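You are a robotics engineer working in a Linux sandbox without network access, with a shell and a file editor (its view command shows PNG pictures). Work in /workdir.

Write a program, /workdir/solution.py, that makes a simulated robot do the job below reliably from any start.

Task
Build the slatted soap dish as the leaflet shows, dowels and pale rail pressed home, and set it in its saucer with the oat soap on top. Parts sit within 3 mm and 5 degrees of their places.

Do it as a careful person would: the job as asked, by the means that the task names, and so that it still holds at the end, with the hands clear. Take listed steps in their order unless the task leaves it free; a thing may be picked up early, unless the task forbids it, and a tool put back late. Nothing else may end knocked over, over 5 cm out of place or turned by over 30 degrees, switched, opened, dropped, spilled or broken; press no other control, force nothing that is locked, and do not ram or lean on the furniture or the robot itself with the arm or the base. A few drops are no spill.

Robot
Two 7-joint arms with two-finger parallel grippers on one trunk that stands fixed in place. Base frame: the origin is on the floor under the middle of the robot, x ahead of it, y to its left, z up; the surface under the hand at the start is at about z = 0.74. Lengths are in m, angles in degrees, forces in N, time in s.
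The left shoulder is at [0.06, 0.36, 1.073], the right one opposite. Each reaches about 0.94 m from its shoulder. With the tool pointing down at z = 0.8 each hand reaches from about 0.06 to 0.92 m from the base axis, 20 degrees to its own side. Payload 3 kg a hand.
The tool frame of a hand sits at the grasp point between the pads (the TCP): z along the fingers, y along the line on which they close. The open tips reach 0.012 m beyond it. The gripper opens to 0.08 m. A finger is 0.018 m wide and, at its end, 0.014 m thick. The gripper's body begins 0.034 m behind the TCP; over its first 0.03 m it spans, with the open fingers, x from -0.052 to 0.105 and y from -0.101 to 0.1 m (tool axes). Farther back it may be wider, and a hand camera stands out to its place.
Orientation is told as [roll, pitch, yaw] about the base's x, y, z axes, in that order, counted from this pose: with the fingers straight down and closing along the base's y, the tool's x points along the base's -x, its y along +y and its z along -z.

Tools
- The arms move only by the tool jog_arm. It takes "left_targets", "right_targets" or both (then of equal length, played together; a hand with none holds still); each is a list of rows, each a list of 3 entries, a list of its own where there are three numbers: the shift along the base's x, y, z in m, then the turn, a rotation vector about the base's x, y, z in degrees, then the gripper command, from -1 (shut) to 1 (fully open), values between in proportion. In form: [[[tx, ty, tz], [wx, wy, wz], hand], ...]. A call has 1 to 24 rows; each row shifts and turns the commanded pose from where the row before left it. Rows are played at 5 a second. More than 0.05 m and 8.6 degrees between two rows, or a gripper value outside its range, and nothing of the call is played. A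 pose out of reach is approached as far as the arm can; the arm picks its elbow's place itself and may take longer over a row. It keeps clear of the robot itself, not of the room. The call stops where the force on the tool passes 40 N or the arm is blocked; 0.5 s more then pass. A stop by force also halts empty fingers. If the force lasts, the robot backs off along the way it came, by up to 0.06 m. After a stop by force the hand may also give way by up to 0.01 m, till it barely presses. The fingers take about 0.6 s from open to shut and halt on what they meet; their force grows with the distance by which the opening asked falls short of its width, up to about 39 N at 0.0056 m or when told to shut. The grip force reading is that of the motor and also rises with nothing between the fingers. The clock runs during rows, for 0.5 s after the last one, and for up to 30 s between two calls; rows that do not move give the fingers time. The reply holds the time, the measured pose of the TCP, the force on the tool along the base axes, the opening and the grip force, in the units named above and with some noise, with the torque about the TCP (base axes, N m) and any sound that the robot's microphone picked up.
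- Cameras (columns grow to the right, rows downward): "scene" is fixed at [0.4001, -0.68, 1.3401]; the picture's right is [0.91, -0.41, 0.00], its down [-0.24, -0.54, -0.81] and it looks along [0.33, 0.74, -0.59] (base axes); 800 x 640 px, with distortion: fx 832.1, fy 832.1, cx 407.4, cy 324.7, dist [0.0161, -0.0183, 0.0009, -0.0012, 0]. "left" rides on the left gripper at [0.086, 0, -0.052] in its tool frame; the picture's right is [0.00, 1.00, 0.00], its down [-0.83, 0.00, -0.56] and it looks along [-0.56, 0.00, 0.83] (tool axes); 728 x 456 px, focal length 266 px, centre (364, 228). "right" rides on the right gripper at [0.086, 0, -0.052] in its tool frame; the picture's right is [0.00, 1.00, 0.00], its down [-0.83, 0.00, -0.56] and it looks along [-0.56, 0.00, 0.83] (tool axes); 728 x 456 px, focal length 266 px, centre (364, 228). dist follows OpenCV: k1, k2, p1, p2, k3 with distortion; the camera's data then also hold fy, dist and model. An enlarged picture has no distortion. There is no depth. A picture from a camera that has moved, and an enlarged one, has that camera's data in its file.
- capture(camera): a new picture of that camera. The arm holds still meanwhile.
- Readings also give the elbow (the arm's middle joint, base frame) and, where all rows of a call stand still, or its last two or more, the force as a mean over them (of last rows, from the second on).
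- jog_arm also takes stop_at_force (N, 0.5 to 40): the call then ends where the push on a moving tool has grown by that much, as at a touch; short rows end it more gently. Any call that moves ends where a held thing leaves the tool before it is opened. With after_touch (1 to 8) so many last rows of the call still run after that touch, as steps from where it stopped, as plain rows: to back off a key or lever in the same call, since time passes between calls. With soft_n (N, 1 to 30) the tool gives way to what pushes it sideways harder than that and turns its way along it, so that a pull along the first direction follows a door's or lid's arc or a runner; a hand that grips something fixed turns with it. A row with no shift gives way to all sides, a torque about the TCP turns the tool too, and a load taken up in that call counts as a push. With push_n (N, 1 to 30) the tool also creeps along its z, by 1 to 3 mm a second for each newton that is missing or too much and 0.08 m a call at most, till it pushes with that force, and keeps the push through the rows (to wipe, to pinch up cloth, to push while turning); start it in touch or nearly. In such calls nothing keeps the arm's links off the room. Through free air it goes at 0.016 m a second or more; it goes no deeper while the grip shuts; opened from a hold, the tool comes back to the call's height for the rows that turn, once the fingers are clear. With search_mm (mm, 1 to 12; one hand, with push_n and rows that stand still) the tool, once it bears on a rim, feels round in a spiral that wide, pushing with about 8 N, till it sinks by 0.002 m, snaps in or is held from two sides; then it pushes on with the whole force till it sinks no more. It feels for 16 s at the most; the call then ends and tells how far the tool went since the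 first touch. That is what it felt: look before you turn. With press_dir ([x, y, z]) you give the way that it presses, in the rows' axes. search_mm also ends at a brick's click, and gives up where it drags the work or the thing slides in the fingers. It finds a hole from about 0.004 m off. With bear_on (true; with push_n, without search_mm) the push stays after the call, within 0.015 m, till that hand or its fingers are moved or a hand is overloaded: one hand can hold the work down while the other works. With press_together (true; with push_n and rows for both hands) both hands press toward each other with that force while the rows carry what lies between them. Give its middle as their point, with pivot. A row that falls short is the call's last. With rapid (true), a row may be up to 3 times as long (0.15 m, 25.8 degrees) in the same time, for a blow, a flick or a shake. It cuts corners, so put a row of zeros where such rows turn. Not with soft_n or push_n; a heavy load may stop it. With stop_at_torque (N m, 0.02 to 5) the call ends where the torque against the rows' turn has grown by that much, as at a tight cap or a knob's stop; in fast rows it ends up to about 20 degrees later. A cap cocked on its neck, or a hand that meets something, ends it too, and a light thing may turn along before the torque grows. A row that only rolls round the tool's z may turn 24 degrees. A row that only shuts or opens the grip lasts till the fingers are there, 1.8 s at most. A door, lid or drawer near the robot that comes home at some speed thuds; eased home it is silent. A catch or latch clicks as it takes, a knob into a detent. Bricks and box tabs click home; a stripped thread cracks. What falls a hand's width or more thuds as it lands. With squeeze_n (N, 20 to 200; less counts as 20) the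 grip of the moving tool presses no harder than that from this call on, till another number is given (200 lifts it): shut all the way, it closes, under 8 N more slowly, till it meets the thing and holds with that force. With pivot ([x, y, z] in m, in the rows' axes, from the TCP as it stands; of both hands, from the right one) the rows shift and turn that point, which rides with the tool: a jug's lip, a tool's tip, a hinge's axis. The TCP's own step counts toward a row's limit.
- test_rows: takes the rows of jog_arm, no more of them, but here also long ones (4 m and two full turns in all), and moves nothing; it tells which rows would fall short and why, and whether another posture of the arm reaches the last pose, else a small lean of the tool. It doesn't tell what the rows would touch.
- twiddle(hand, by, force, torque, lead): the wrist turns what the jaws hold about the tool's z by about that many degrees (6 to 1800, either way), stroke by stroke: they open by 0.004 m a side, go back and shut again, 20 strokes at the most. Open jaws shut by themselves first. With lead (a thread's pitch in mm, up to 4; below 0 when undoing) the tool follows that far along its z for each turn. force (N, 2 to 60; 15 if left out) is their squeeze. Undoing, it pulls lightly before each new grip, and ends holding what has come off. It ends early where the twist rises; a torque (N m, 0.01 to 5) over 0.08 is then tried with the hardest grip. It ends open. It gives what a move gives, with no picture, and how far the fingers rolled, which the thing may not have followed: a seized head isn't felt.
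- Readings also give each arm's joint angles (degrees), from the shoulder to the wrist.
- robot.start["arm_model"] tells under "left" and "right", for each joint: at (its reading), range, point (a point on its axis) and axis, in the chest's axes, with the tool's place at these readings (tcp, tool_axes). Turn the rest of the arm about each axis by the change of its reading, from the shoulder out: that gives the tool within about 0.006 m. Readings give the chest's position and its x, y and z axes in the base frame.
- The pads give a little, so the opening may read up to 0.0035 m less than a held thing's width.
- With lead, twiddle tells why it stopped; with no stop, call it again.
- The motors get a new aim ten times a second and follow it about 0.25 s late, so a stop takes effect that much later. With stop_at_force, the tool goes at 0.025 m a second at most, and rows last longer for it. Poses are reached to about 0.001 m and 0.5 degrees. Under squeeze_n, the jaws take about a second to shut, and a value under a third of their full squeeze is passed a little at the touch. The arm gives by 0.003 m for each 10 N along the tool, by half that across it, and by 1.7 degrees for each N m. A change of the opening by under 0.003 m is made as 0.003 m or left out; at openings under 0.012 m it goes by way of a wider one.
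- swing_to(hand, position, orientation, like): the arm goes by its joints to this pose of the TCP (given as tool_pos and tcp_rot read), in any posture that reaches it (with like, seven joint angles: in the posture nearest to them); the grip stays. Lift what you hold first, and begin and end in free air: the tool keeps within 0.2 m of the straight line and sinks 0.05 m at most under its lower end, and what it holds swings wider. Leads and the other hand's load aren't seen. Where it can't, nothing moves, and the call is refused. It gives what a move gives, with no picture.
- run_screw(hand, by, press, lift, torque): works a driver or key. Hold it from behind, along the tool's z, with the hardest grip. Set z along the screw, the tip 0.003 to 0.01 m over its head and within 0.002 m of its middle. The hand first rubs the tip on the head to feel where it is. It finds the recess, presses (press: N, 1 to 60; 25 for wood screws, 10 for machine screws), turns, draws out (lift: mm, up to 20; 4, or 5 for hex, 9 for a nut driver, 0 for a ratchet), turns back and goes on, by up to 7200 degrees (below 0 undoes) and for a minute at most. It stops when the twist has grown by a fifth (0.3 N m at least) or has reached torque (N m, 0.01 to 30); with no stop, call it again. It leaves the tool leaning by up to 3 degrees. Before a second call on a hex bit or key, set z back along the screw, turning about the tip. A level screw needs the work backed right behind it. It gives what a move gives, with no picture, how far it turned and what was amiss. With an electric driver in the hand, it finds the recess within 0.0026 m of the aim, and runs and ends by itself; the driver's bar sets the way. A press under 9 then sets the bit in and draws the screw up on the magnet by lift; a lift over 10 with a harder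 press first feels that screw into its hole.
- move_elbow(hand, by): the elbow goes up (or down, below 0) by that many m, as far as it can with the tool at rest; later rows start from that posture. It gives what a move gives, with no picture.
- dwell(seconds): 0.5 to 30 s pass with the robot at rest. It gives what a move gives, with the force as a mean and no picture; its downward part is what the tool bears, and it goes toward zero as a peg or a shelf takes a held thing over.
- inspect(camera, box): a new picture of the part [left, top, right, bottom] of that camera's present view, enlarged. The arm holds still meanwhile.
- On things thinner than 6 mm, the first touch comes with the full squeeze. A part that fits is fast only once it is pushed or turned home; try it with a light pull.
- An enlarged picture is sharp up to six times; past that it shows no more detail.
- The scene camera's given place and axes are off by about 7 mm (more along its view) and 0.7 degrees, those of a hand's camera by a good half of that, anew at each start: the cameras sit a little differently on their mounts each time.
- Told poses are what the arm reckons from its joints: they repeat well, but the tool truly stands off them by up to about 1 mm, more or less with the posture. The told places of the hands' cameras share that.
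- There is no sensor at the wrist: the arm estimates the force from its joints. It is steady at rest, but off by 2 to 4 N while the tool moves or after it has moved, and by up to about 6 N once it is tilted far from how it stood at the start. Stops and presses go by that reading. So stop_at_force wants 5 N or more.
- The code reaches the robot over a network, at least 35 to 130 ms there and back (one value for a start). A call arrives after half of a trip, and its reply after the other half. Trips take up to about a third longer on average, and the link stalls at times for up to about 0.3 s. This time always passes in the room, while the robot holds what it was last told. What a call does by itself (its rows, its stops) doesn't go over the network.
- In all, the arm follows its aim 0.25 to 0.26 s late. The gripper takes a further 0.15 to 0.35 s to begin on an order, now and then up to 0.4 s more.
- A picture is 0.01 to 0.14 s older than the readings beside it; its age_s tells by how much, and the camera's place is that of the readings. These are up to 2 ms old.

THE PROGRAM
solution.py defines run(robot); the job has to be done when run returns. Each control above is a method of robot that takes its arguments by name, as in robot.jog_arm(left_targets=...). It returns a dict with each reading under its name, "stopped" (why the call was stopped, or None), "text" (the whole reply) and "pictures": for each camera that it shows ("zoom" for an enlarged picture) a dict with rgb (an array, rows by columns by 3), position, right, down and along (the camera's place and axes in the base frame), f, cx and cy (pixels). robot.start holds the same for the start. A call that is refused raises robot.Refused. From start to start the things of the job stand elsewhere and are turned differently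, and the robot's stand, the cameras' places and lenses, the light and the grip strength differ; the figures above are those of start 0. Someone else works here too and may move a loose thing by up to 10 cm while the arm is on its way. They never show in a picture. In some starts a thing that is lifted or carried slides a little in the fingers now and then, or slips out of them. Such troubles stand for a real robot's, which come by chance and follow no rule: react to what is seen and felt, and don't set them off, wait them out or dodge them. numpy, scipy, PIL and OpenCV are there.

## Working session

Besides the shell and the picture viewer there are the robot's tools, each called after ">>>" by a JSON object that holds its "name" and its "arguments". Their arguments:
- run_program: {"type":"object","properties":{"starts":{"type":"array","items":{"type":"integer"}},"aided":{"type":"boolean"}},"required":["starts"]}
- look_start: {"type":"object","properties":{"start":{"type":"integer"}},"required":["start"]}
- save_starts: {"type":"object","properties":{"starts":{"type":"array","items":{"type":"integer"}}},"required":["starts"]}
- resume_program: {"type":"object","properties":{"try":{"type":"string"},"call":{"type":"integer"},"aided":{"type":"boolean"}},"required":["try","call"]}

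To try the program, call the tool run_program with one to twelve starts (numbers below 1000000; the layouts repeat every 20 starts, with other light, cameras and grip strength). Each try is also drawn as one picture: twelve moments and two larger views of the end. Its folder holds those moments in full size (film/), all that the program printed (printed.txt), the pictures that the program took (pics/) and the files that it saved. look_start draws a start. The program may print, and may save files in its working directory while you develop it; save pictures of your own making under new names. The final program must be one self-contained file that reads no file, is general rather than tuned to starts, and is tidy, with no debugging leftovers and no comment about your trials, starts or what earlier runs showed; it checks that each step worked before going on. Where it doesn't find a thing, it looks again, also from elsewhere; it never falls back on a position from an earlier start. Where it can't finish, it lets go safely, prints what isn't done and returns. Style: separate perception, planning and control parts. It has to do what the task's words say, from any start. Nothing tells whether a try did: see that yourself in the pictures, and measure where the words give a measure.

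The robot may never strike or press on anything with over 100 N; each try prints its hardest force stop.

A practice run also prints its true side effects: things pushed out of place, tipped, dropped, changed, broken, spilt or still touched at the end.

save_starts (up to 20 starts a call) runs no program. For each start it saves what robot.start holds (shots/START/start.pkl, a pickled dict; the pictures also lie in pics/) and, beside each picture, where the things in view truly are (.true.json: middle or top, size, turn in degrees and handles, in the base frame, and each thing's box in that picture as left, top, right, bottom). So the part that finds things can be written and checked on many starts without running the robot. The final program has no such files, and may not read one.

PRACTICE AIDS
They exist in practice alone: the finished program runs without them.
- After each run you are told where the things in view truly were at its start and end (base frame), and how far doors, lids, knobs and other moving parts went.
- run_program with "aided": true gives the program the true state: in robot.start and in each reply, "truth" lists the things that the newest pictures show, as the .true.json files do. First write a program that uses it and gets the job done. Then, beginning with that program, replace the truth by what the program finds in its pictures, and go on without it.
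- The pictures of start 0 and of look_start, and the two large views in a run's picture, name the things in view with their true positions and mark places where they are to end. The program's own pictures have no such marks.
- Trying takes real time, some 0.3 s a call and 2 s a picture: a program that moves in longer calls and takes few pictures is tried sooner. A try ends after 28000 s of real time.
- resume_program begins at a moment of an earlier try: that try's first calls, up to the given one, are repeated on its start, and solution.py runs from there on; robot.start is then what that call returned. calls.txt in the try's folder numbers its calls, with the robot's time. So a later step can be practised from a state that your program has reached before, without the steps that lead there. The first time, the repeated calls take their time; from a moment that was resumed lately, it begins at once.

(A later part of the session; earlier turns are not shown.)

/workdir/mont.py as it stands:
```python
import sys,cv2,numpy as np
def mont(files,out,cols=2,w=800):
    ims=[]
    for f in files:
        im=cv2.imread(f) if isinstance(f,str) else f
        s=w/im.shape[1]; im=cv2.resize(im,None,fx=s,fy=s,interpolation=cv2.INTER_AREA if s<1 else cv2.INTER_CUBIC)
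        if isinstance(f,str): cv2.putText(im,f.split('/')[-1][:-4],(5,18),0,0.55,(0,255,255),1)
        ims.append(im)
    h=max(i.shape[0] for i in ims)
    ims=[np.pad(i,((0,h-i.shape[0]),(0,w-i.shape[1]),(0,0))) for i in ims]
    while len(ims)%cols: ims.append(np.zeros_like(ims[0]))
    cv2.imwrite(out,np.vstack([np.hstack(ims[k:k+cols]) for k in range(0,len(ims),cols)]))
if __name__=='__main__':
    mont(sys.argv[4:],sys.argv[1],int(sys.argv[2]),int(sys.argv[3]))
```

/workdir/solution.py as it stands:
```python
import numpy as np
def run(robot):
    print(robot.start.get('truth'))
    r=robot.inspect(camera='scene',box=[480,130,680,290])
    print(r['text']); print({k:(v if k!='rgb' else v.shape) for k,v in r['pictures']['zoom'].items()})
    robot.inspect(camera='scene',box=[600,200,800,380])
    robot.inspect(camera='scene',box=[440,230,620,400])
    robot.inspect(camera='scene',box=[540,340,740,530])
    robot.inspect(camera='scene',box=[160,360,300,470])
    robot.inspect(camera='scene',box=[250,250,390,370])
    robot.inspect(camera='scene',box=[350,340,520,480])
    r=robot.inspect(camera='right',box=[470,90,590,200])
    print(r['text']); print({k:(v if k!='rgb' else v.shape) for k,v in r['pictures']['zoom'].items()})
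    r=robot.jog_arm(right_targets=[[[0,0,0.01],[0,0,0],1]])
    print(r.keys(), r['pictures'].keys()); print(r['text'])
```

View /workdir/v/a.png

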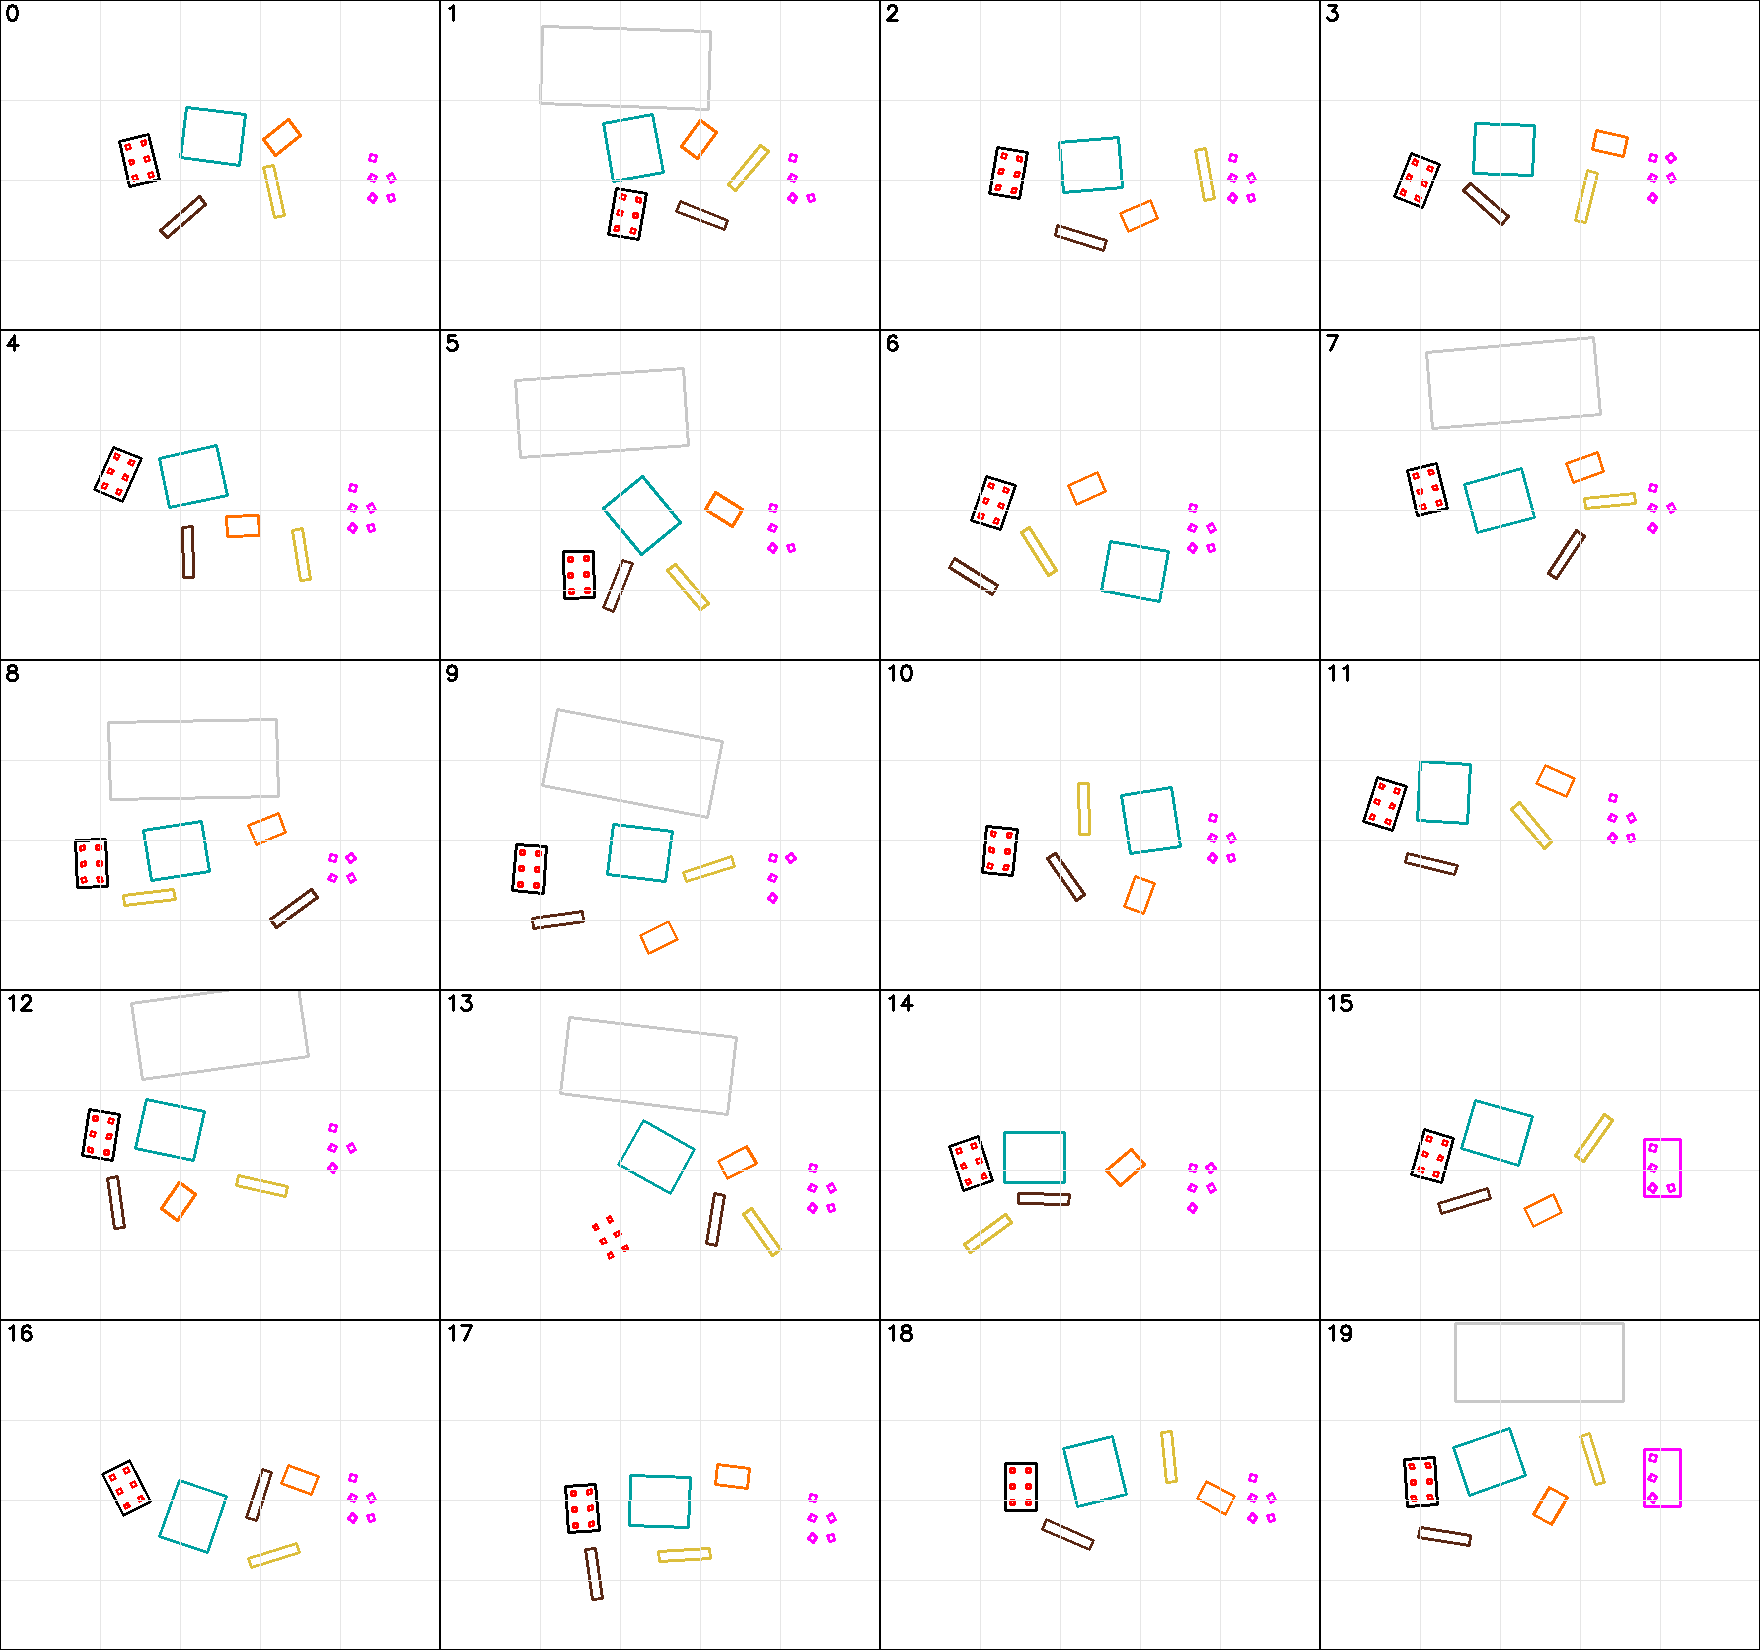

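View /workdir/v/b.png

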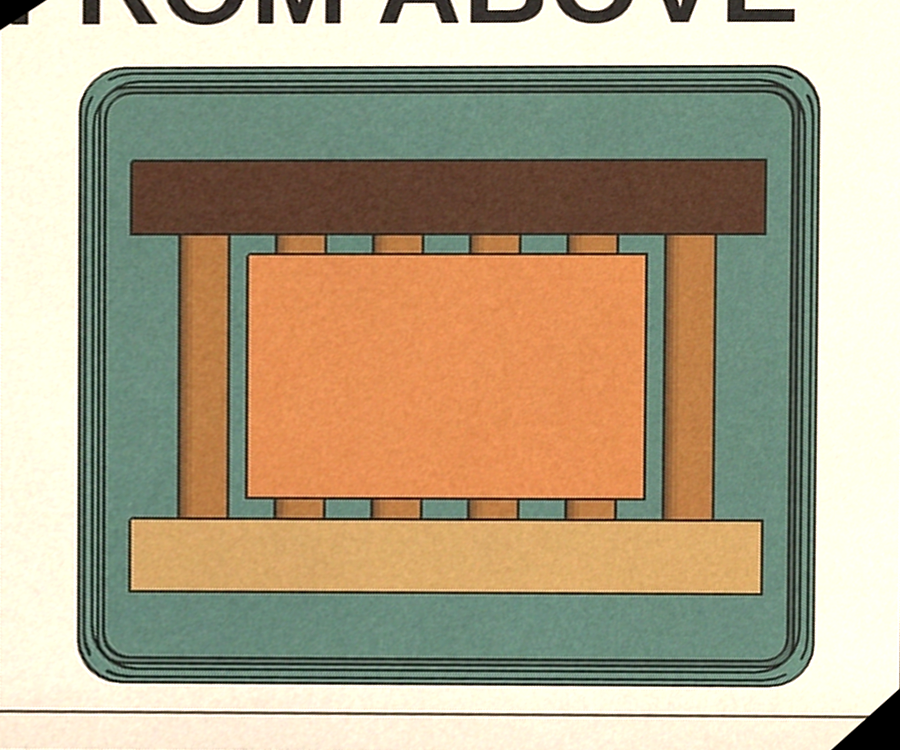

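```bash
cd /workdir; mkdir -p exp; cat > exp/base.py <<'E'
import numpy as np, pickle, time
from scipy.spatial.transform import Rotation as Rot
R0=np.diag([-1.,1.,-1.])
def rz(d): return Rot.from_euler('z',d,degrees=True).as_matrix()
def rv(v): return Rot.from_rotvec(v,degrees=True).as_matrix()
def down(yaw,tilt=0): return rz(yaw)@rv([0,tilt,0])@R0
class Rig:
    def __init__(s,robot):
        s.r=robot; s.last=robot.start; s.grip={'left':1,'right':1}; s.log=[]; s.n=0
    def pose(s,h):
        return np.array(s.last[h+'_tool_pos']), Rot.from_euler('xyz',s.last[h+'_tcp_rot'],degrees=True).as_matrix()@R0
    def rows(s,h,pts,step=0.04,ang=8.):
        p,R=s.pose(h); out=[]
        for q,Q in pts:
            q=np.array(q,float); Q=R if Q is None else Q
            w=Rot.from_matrix(Q@R.T).as_rotvec(degrees=True)
            n=int(max(1,np.ceil(np.linalg.norm(q-p)/step),np.ceil(np.linalg.norm(w)/ang)))
            out+=[[list((q-p)/n),list(w/n),s.grip[h]]]*n
            p,R=q,Q
        return out
    def jog(s,h,rows,show=False,**k):
        s.last=s.r.jog_arm(**{h+'_targets':rows},**k)
        if show or s.last['stopped']: s.show(h)
        return s.last
    def show(s,h):
        L=s.last
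        extra=[l for l in L['text'].split('\n') if not l.startswith(('left_','right_','chest','time',"left joints","right joints"))]
        print('  t',L['time'],h,L[h+'_tool_pos'],L[h+'_tcp_rot'],'F',L[h+'_ft_force'],'op',L[h+'_opening'],L[h+'_grip_force'],L['stopped'],extra)
    def go(s,h,*pts,step=0.04,ang=8.,show=False,**k):
        rows=s.rows(h,pts,step,ang)
        for i in range(0,len(rows),24):
            s.jog(h,rows[i:i+24],show,**k)
            if s.last['stopped']: break
        return s.last
    def still(s,h,n=1,g=None,show=False,**k):
        if g is not None: s.grip[h]=g
        return s.jog(h,[[[0,0,0],[0,0,0],s.grip[h]]]*n,show,**k)
    def snap(s,cam,tag='',box=None):
        r=s.r.capture(camera=cam) if box is None else s.r.inspect(camera=cam,box=box)
        pic=dict(list(r['pictures'].values())[0]); s.n+=1
        pic.update(cam=cam,tag=tag,n=s.n,state={k:v for k,v in s.last.items() if k not in('pictures','text')},rkeys=list(r.keys()),truth=r.get('truth'))
        s.log.append(pic); return pic
    def save(s): pickle.dump(s.log,open('log.pkl','wb'))
    def things(s,name): return [t for t in s.r.start['truth'] if t['name']==name]
E
cat > exp/e1.py <<'E'
def run(robot):
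    g=Rig(robot)
    d=g.things('dark rail')[0]; c=np.array(d['centre'])
    for h,o,sg in(('left','right',1),('right','left',-1)):
        g.go(o,([0.40,-0.42*sg,1.08],down(0)),show=True)
        g.go(h,([0.42,0.1*sg,1.08],down(0,15)),show=True); g.snap(h,'survey')
        g.go(h,([0.42,-0.1*sg,1.08],down(0,15)),show=True); g.snap(h,'survey')
        for yaw,tilt,z in((0,0,0.13),(-90*sg,0,0.13),(-160*sg,0,0.13),(60*sg,0,0.13),(0,25,0.12),(0,0,0.06)):
            g.go(h,([c[0],c[1],0.74+z],down(yaw,tilt)),show=True); g.snap(h,'cal')
        g.snap(h,'zoom',[200,150,530,360])
        if h=='left':
            g.go(h,([c[0]-0.05,c[1]-0.1,0.74+0.06],down(0)))
            g.snap(h,'fing',[80,280,380,456])
            g.still(h,1,-0.5,show=True); g.snap(h,'fing',[214,280,514,456])
            g.still(h,1,-1,show=True); g.snap(h,'fing',[214,280,514,456])
            g.snap('scene','fing')
            g.still(h,1,1,show=True)
        g.go(h,([0.45,0.0,1.0],down(0)))
    print(g.log[0]['rkeys'])
    g.save()
E
cat exp/base.py exp/e1.py > solution.py
```

```text
(no output)
```

>>> {"name": "run_program", "arguments": {"starts": [0], "aided": true}}

```text
start 0: the program ran to its end; ended at 40 s after 46 calls; force stops 0; side effects: none; picture: runs/004_start0/film.png
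truly, at the start (base frame, m): drip saucer middle [0.709, -0.082, 0.746], turned -97.0 degrees; dark rail middle [0.507, -0.008, 0.747], turned 131.0 degrees; oat soap middle [0.706, -0.255, 0.753], turned 127.0 degrees; slat dowel middle [0.605, 0.112, 0.783], turned 103.0 degrees; slat dowel middle [0.613, 0.073, 0.783], turned 103.0 degrees; slat dowel middle [0.644, 0.121, 0.783], turned 103.0 degrees; slat dowel middle [0.652, 0.082, 0.783], turned 103.0 degrees; slat dowel middle [0.683, 0.13, 0.783], turned 103.0 degrees; slat dowel middle [0.692, 0.091, 0.783], turned 103.0 degrees; pale rail middle [0.571, -0.235, 0.747], turned 12.0 degrees; dowel block middle [0.648, 0.102, 0.752], turned -77.0 degrees; rose lip balm middle [0.555, -0.482, 0.776], turned -125.0 degrees; honey lip balm middle [0.605, -0.482, 0.776], turned -25.0 degrees; mint lip balm middle [0.555, -0.528, 0.776], turned -75.0 degrees; honey lip balm middle [0.655, -0.482, 0.776], turned -100.0 degrees; mint lip balm middle [0.605, -0.528, 0.776], turned -150.0 degrees
truly, at the end (base frame, m): drip saucer middle [0.709, -0.082, 0.746], turned -97.0 degrees; dark rail middle [0.507, -0.008, 0.747], turned 131.0 degrees; oat soap middle [0.706, -0.255, 0.753], turned 127.0 degrees; slat dowel middle [0.605, 0.112, 0.783], turned 103.0 degrees; slat dowel middle [0.613, 0.073, 0.783], turned 103.0 degrees; slat dowel middle [0.644, 0.121, 0.783], turned 103.0 degrees; slat dowel middle [0.652, 0.082, 0.783], turned 103.0 degrees; slat dowel middle [0.683, 0.13, 0.783], turned 103.0 degrees; slat dowel middle [0.692, 0.091, 0.783], turned 103.0 degrees; pale rail middle [0.571, -0.235, 0.747], turned 12.0 degrees; dowel block middle [0.648, 0.102, 0.752], turned -77.0 degrees; leaflet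 middle [0.9, -0.118, 0.873], turned -88.0 degrees
ached as far as the arm can: row 1 (row 1: joint 7 at its end (1 is at the shoulder); short by 0.008 m and 7.0 degrees)']
  t 23.9 left [0.5065, -0.0078, 0.8699] [0.0, 0.1, 67.5] F [-0.9, -0.1, 0.4] op 0.0202 0.1 None []
  t 25.2 left [0.5065, -0.0078, 0.8699] [0.0, 0.1, 67.5] F [-0.9, -0.2, 0.3] op 0.0 28.2 None []
  t 26.9 left [0.5066, -0.0077, 0.87] [0.0, 0.1, 67.5] F [-0.9, -0.3, 0.3] op 0.0801 0.2 None []
  t 28.5 left [0.5061, -0.0061, 0.8711] [0.0, 0.1, 67.5] F [-2.4, -1.5, -0.9] op 0.0801 0.1 None ['left hand out of reach, approached as far as the arm can: row 1 (row 1: joint 7 at its end (1 is at the shoulder); short by 0.036 m and 5.0 degrees)']
  t 31.7 right [0.4201, -0.1017, 1.0807] [0.0, 15.0, 0.0] F [1.0, 0.2, 1.0] op 0.0801 0.1 None []
  t 32.8 right [0.4198, -0.0619, 1.0803] [-0.1, 15.0, 0.0] F [0.8, -0.2, 0.8] op 0.0801 0.0 None ['right hand out of reach, approached as far as the arm can: row 2 (row 2: the arm would meet the other arm; short by 0.028 m and 0.0 degrees)']
  t 34.5 right [0.4203, -0.0609, 1.0795] [-0.1, 15.0, 0.0] F [0.7, 0.3, 0.8] op 0.0801 0.0 None ['right hand out of reach, approached as far as the arm can: row 1 (row 1: the arm would meet the other arm; short by 0.038 m and 2.0 degrees)']
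  t 35.4 right [0.4203, -0.0609, 1.0794] [-0.1, 15.0, 0.0] F [1.0, 0.2, 0.8] op 0.0801 0.0 None ['right hand out of reach, approached as far as the arm can: row 1 (row 1: the arm would meet the other arm; short by 0.019 m and 8.0 degrees)']
  t 36.3 right [0.4203, -0.0612, 1.0783] [-0.1, 15.0, 0.5] F [1.1, 0.0, 1.3] op 0.0801 0.1 None ['right hand out of reach, approached as far as the arm can: row 1 (row 1: the arm would meet the other arm; short by 0.01 m and 7.0 degrees)']
  t 37.2 right [0.4202, -0.0612, 1.0783] [-0.1, 15.0, 0.5] F [0.9, 0.1, 1.3] op 0.0801 0.0 None ['right hand out of reach, approached as far as the arm can: row 1 (row 1: the arm would meet the other arm; short by 0.029 m and 8.0 degrees)']
  t 38.1 right [0.4202, -0.0612, 1.0783] [-0.1, 15.0, 0.5] F [0.8, 0.0, 1.3] op 0.0801 0.1 None ['right hand out of reach, approached as far as the arm can: row 1 (row 1: the arm would meet the other arm; short by 0.034 m and 1.0 degrees)']
  t 39.1 right [0.4202, -0.0612, 1.0783] [-0.1, 15.0, 0.5] F [0.8, 0.0, 1.5] op 0.0801 0.1 None ['right hand out of reach, approached as far as the arm can: row 1 (row 1: the arm would meet the other arm; short by 0.037 m and 2.0 degrees)']
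['stopped', 'text', 'taken', 'truth', 'pictures']
```

```bash
cd /workdir; ls runs/004*; cat runs/004*/printed.txt; python3 mont.py v/a.png 3 640 $(ls runs/004*/pics/*.png | sed -n '4,15p')
```

```text
calls.txt
film
film.png
log.pkl
pics
printed.txt
solution.py
  t 2.6 right [0.4003, -0.42, 1.0797] [0.0, 0.0, 0.0] F [-0.1, 1.4, 0.4] op 0.0801 0.0 None []
  t 4.9 left [0.4198, 0.1, 1.0801] [0.2, 14.9, 0.3] F [-0.1, -1.1, -1.1] op 0.0801 0.1 None []
  t 6.8 left [0.4206, -0.1003, 1.0803] [0.1, 15.2, -0.3] F [-1.5, 0.9, 0.4] op 0.0801 0.0 None []
  t 9.0 left [0.5062, -0.0074, 0.8705] [-0.5, 0.0, -0.3] F [-1.0, -1.5, 1.3] op 0.0801 0.1 None []
  t 12.1 left [0.5078, -0.008, 0.87] [0.0, 0.0, -89.7] F [-1.0, -1.6, 0.2] op 0.0801 0.1 None []
  t 14.6 left [0.5068, -0.0078, 0.8704] [0.2, -0.1, -160.1] F [-1.4, 0.6, 0.5] op 0.0801 0.0 None []
  t 19.3 left [0.5069, -0.0074, 0.87] [-0.1, 0.1, 67.5] F [-0.9, -0.1, 0.4] op 0.0801 0.1 None ['left hand out of reach, approached as far as the arm can: row 18 (row 18: joint 7 at its end (1 is at the shoulder); short by 0.0 m and 7.0 degrees)']
  t 20.3 left [0.5065, -0.0078, 0.8699] [0.0, 0.1, 67.5] F [-1.0, -0.1, 0.3] op 0.0801 0.1 None ['left hand out of reach, approached as far as the arm can: row 1 (row 1: joint 7 at its end (1 is at the shoulder); short by 0.001 m and 8.0 degrees)']
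  t 21.2 left [0.5065, -0.0078, 0.8699] [0.0, 0.1, 67.5] F [-0.9, -0.2, 0.3] op 0.0801 0.0 None ['left hand out of reach, approached as far as the arm can: row 1 (row 1: joint 7 at its end (1 is at the shoulder); short by 0.008 m and 7.0 degrees)']
  t 23.9 left [0.5065, -0.0078, 0.8699] [0.0, 0.1, 67.5] F [-0.9, -0.1, 0.4] op 0.0202 0.1 None []
  t 25.2 left [0.5065, -0.0078, 0.8699] [0.0, 0.1, 67.5] F [-0.9, -0.2, 0.3] op 0.0 28.2 None []
  t 26.9 left [0.5066, -0.0077, 0.87] [0.0, 0.1, 67.5] F [-0.9, -0.3, 0.3] op 0.0801 0.2 None []
  t 28.5 left [0.5061, -0.0061, 0.8711] [0.0, 0.1, 67.5] F [-2.4, -1.5, -0.9] op 0.0801 0.1 None ['left hand out of reach, approached as far as the arm can: row 1 (row 1: joint 7 at its end (1 is at the shoulder); short by 0.036 m and 5.0 degrees)']
  t 31.7 right [0.4201, -0.1017, 1.0807] [0.0, 15.0, 0.0] F [1.0, 0.2, 1.0] op 0.0801 0.1 None []
  t 32.8 right [0.4198, -0.0619, 1.0803] [-0.1, 15.0, 0.0] F [0.8, -0.2, 0.8] op 0.0801 0.0 None ['right hand out of reach, approached as far as the arm can: row 2 (row 2: the arm would meet the other arm; short by 0.028 m and 0.0 degrees)']
  t 34.5 right [0.4203, -0.0609, 1.0795] [-0.1, 15.0, 0.0] F [0.7, 0.3, 0.8] op 0.0801 0.0 None ['right hand out of reach, approached as far as the arm can: row 1 (row 1: the arm would meet the other arm; short by 0.038 m and 2.0 degrees)']
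  t 35.4 right [0.4203, -0.0609, 1.0794] [-0.1, 15.0, 0.0] F [1.0, 0.2, 0.8] op 0.0801 0.0 None ['right hand out of reach, approached as far as the arm can: row 1 (row 1: the arm would meet the other arm; short by 0.019 m and 8.0 degrees)']
  t 36.3 right [0.4203, -0.0612, 1.0783] [-0.1, 15.0, 0.5] F [1.1, 0.0, 1.3] op 0.0801 0.1 None ['right hand out of reach, approached as far as the arm can: row 1 (row 1: the arm would meet the other arm; short by 0.01 m and 7.0 degrees)']
  t 37.2 right [0.4202, -0.0612, 1.0783] [-0.1, 15.0, 0.5] F [0.9, 0.1, 1.3] op 0.0801 0.0 None ['right hand out of reach, approached as far as the arm can: row 1 (row 1: the arm would meet the other arm; short by 0.029 m and 8.0 degrees)']
  t 38.1 right [0.4202, -0.0612, 1.0783] [-0.1, 15.0, 0.5] F [0.8, 0.0, 1.3] op 0.0801 0.1 None ['right hand out of reach, approached as far as the arm can: row 1 (row 1: the arm would meet the other arm; short by 0.034 m and 1.0 degrees)']
  t 39.1 right [0.4202, -0.0612, 1.0783] [-0.1, 15.0, 0.5] F [0.8, 0.0, 1.5] op 0.0801 0.1 None ['right hand out of reach, approached as far as the arm can: row 1 (row 1: the arm would meet the other arm; short by 0.037 m and 2.0 degrees)']
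['stopped', 'text', 'taken', 'truth', 'pictures']
```

View /workdir/v/a.png

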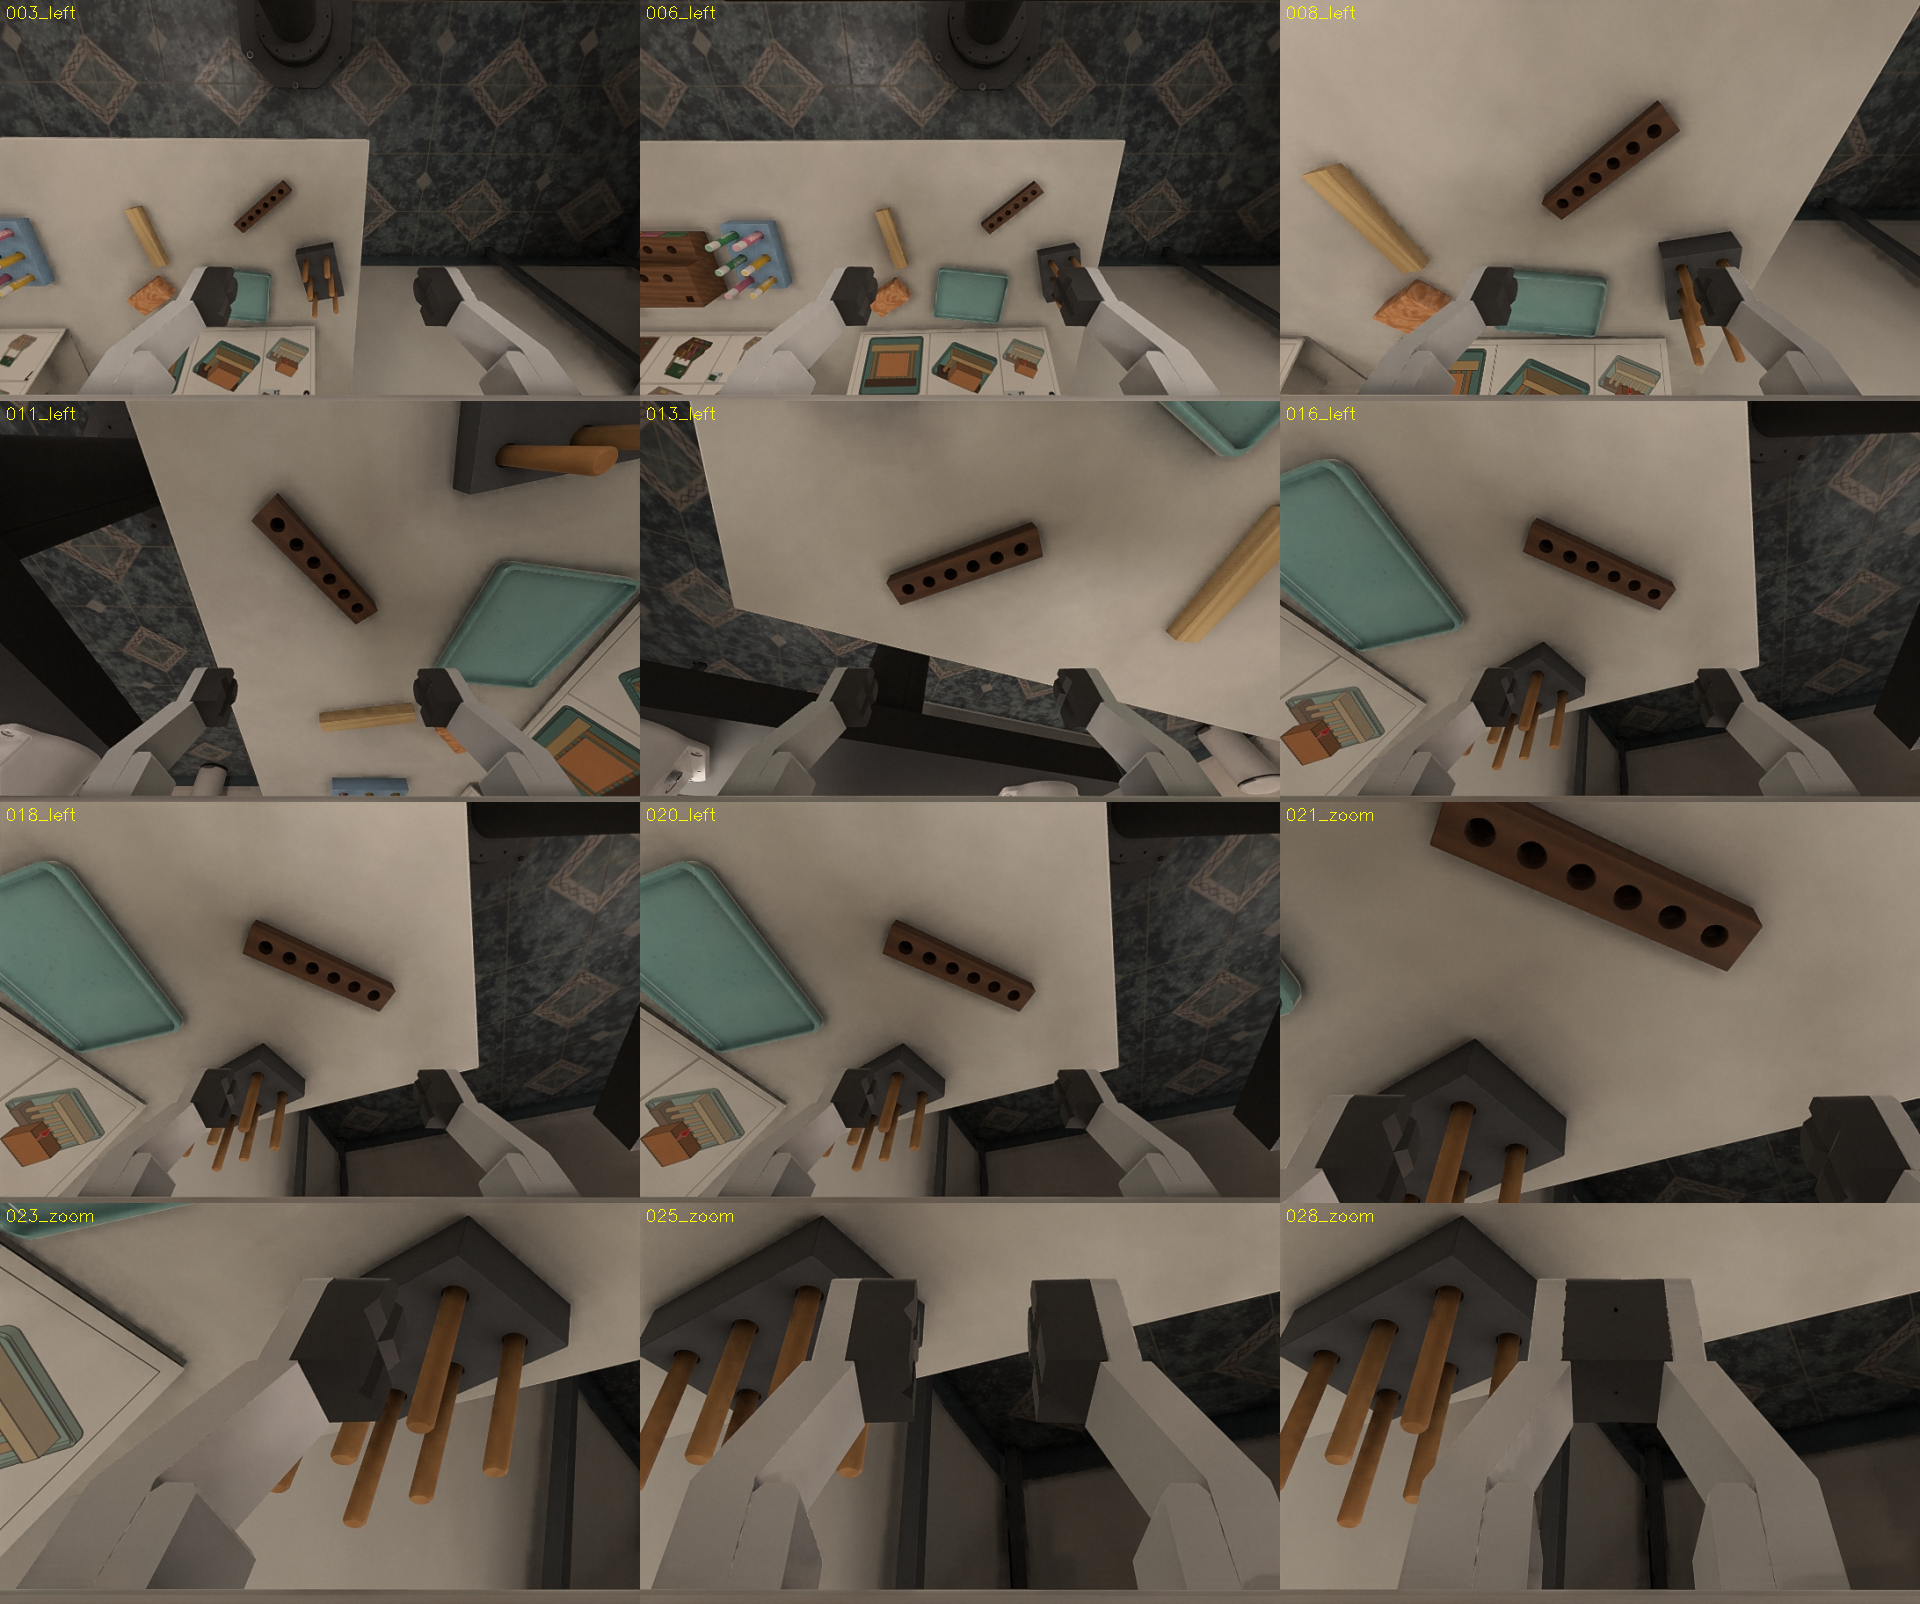

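```bash
cd /workdir; cat > col.py <<'E'
import pickle,numpy as np,cv2,json
from lay import truth
import collections
res=collections.defaultdict(list)
def proj(p,X):
    R=np.column_stack([p['right'],p['down'],p['along']]);q=(X-p['position'])@R
    return q[:,:2]/q[:,2:]*p['f']+[p['cx'],p['cy']]
tiles=[]
for i in range(20):
    d=pickle.load(open(f'shots/{i}/start.pkl','rb'))
    for cam in('left','right'):
        p=d['pictures'][cam]; im=p['rgb'].astype(np.float32)
        if cam=='right' and i<20: tiles.append(cv2.resize(p['rgb'][:,:,::-1],(400,250),interpolation=cv2.INTER_AREA))
        g=np.array([[x,y,0.74] for x in np.arange(.45,.75,.01) for y in np.arange(-.35,.15,.01)])
        uv=proj(p,g).astype(int); ok=(uv[:,0]>0)&(uv[:,0]<728)&(uv[:,1]>0)&(uv[:,1]<290)
        if ok.sum()<100: continue
        tab=np.median(im[uv[ok,1],uv[ok,0]],0); res['table'].append(np.r_[np.log(tab[0]/tab[1]),np.log(tab[2]/tab[1]),tab[1]])
        for t in json.load(open(f'shots/{i}/pics/000_{cam}.true.json'))['things']:
            if 'box' not in t or t['name'] not in('drip saucer','dark rail','pale rail','oat soap','dowel block','slat dowel'): continue
            l,tp,r,b=t['box']
            if l<5 or r>723 or tp<5 or b>295: continue
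            n=im[tp:b,l:r].reshape(-1,3)/tab+0.01
            f=np.c_[np.log(n[:,0]/n[:,1]),np.log(n[:,2]/n[:,1]),np.log(n[:,1])]
            if t['name']=='dowel block': m=(f[:,2]<-0.5)&(np.hypot(f[:,0],f[:,1])<0.2)
            else: m=np.hypot(f[:,0],f[:,1])>0.2
            if m.sum()>20: res[t['name']].append(np.median(f[m],0))
np.set_printoptions(precision=2,suppress=True)
for k,v in res.items():
    v=np.array(v); print(k,len(v),'min',v.min(0),'med',np.median(v,0),'max',v.max(0),'hue',np.percentile(np.degrees(np.arctan2(v[:,0],-v[:,1])),[0,50,100]))
cv2.imwrite('v/a.png',np.vstack([np.hstack(tiles[k*4:k*4+4]) for k in range(5)]))
E
python3 col.py
```

```text
table 40 min [ -0.09  -0.17 113.  ] med [  0.06  -0.09 141.5 ] max [  0.11  -0.04 189.  ] hue [-63.94  32.95  54.72]
slat dowel 171 min [ 0.23 -0.54 -1.  ] med [ 0.29 -0.41 -0.7 ] max [ 0.45 -0.3  -0.18] hue [29.62 35.11 48.43]
dowel block 28 min [-0.04  0.02 -1.24] med [-0.02  0.04 -1.06] max [ 0.11  0.07 -0.82] hue [-177.35 -151.52  173.66]
drip saucer 26 min [-0.36  0.01 -0.17] med [-0.3   0.02 -0.06] max [-0.25  0.04 -0.02] hue [-97.18 -94.39 -91.63]
dark rail 20 min [ 0.25 -0.27 -1.28] med [ 0.29 -0.21 -0.96] max [ 0.37 -0.16 -0.79] hue [48.7  55.06 58.84]
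oat soap 26 min [ 0.28 -0.38 -0.32] med [ 0.32 -0.35 -0.24] max [ 0.35 -0.33 -0.12] hue [38.57 41.77 45.77]
pale rail 17 min [ 0.11 -0.32 -0.2 ] med [ 0.13 -0.29 -0.09] max [ 0.25 -0.26  0.05] hue [21.59 24.31 40.38]
```

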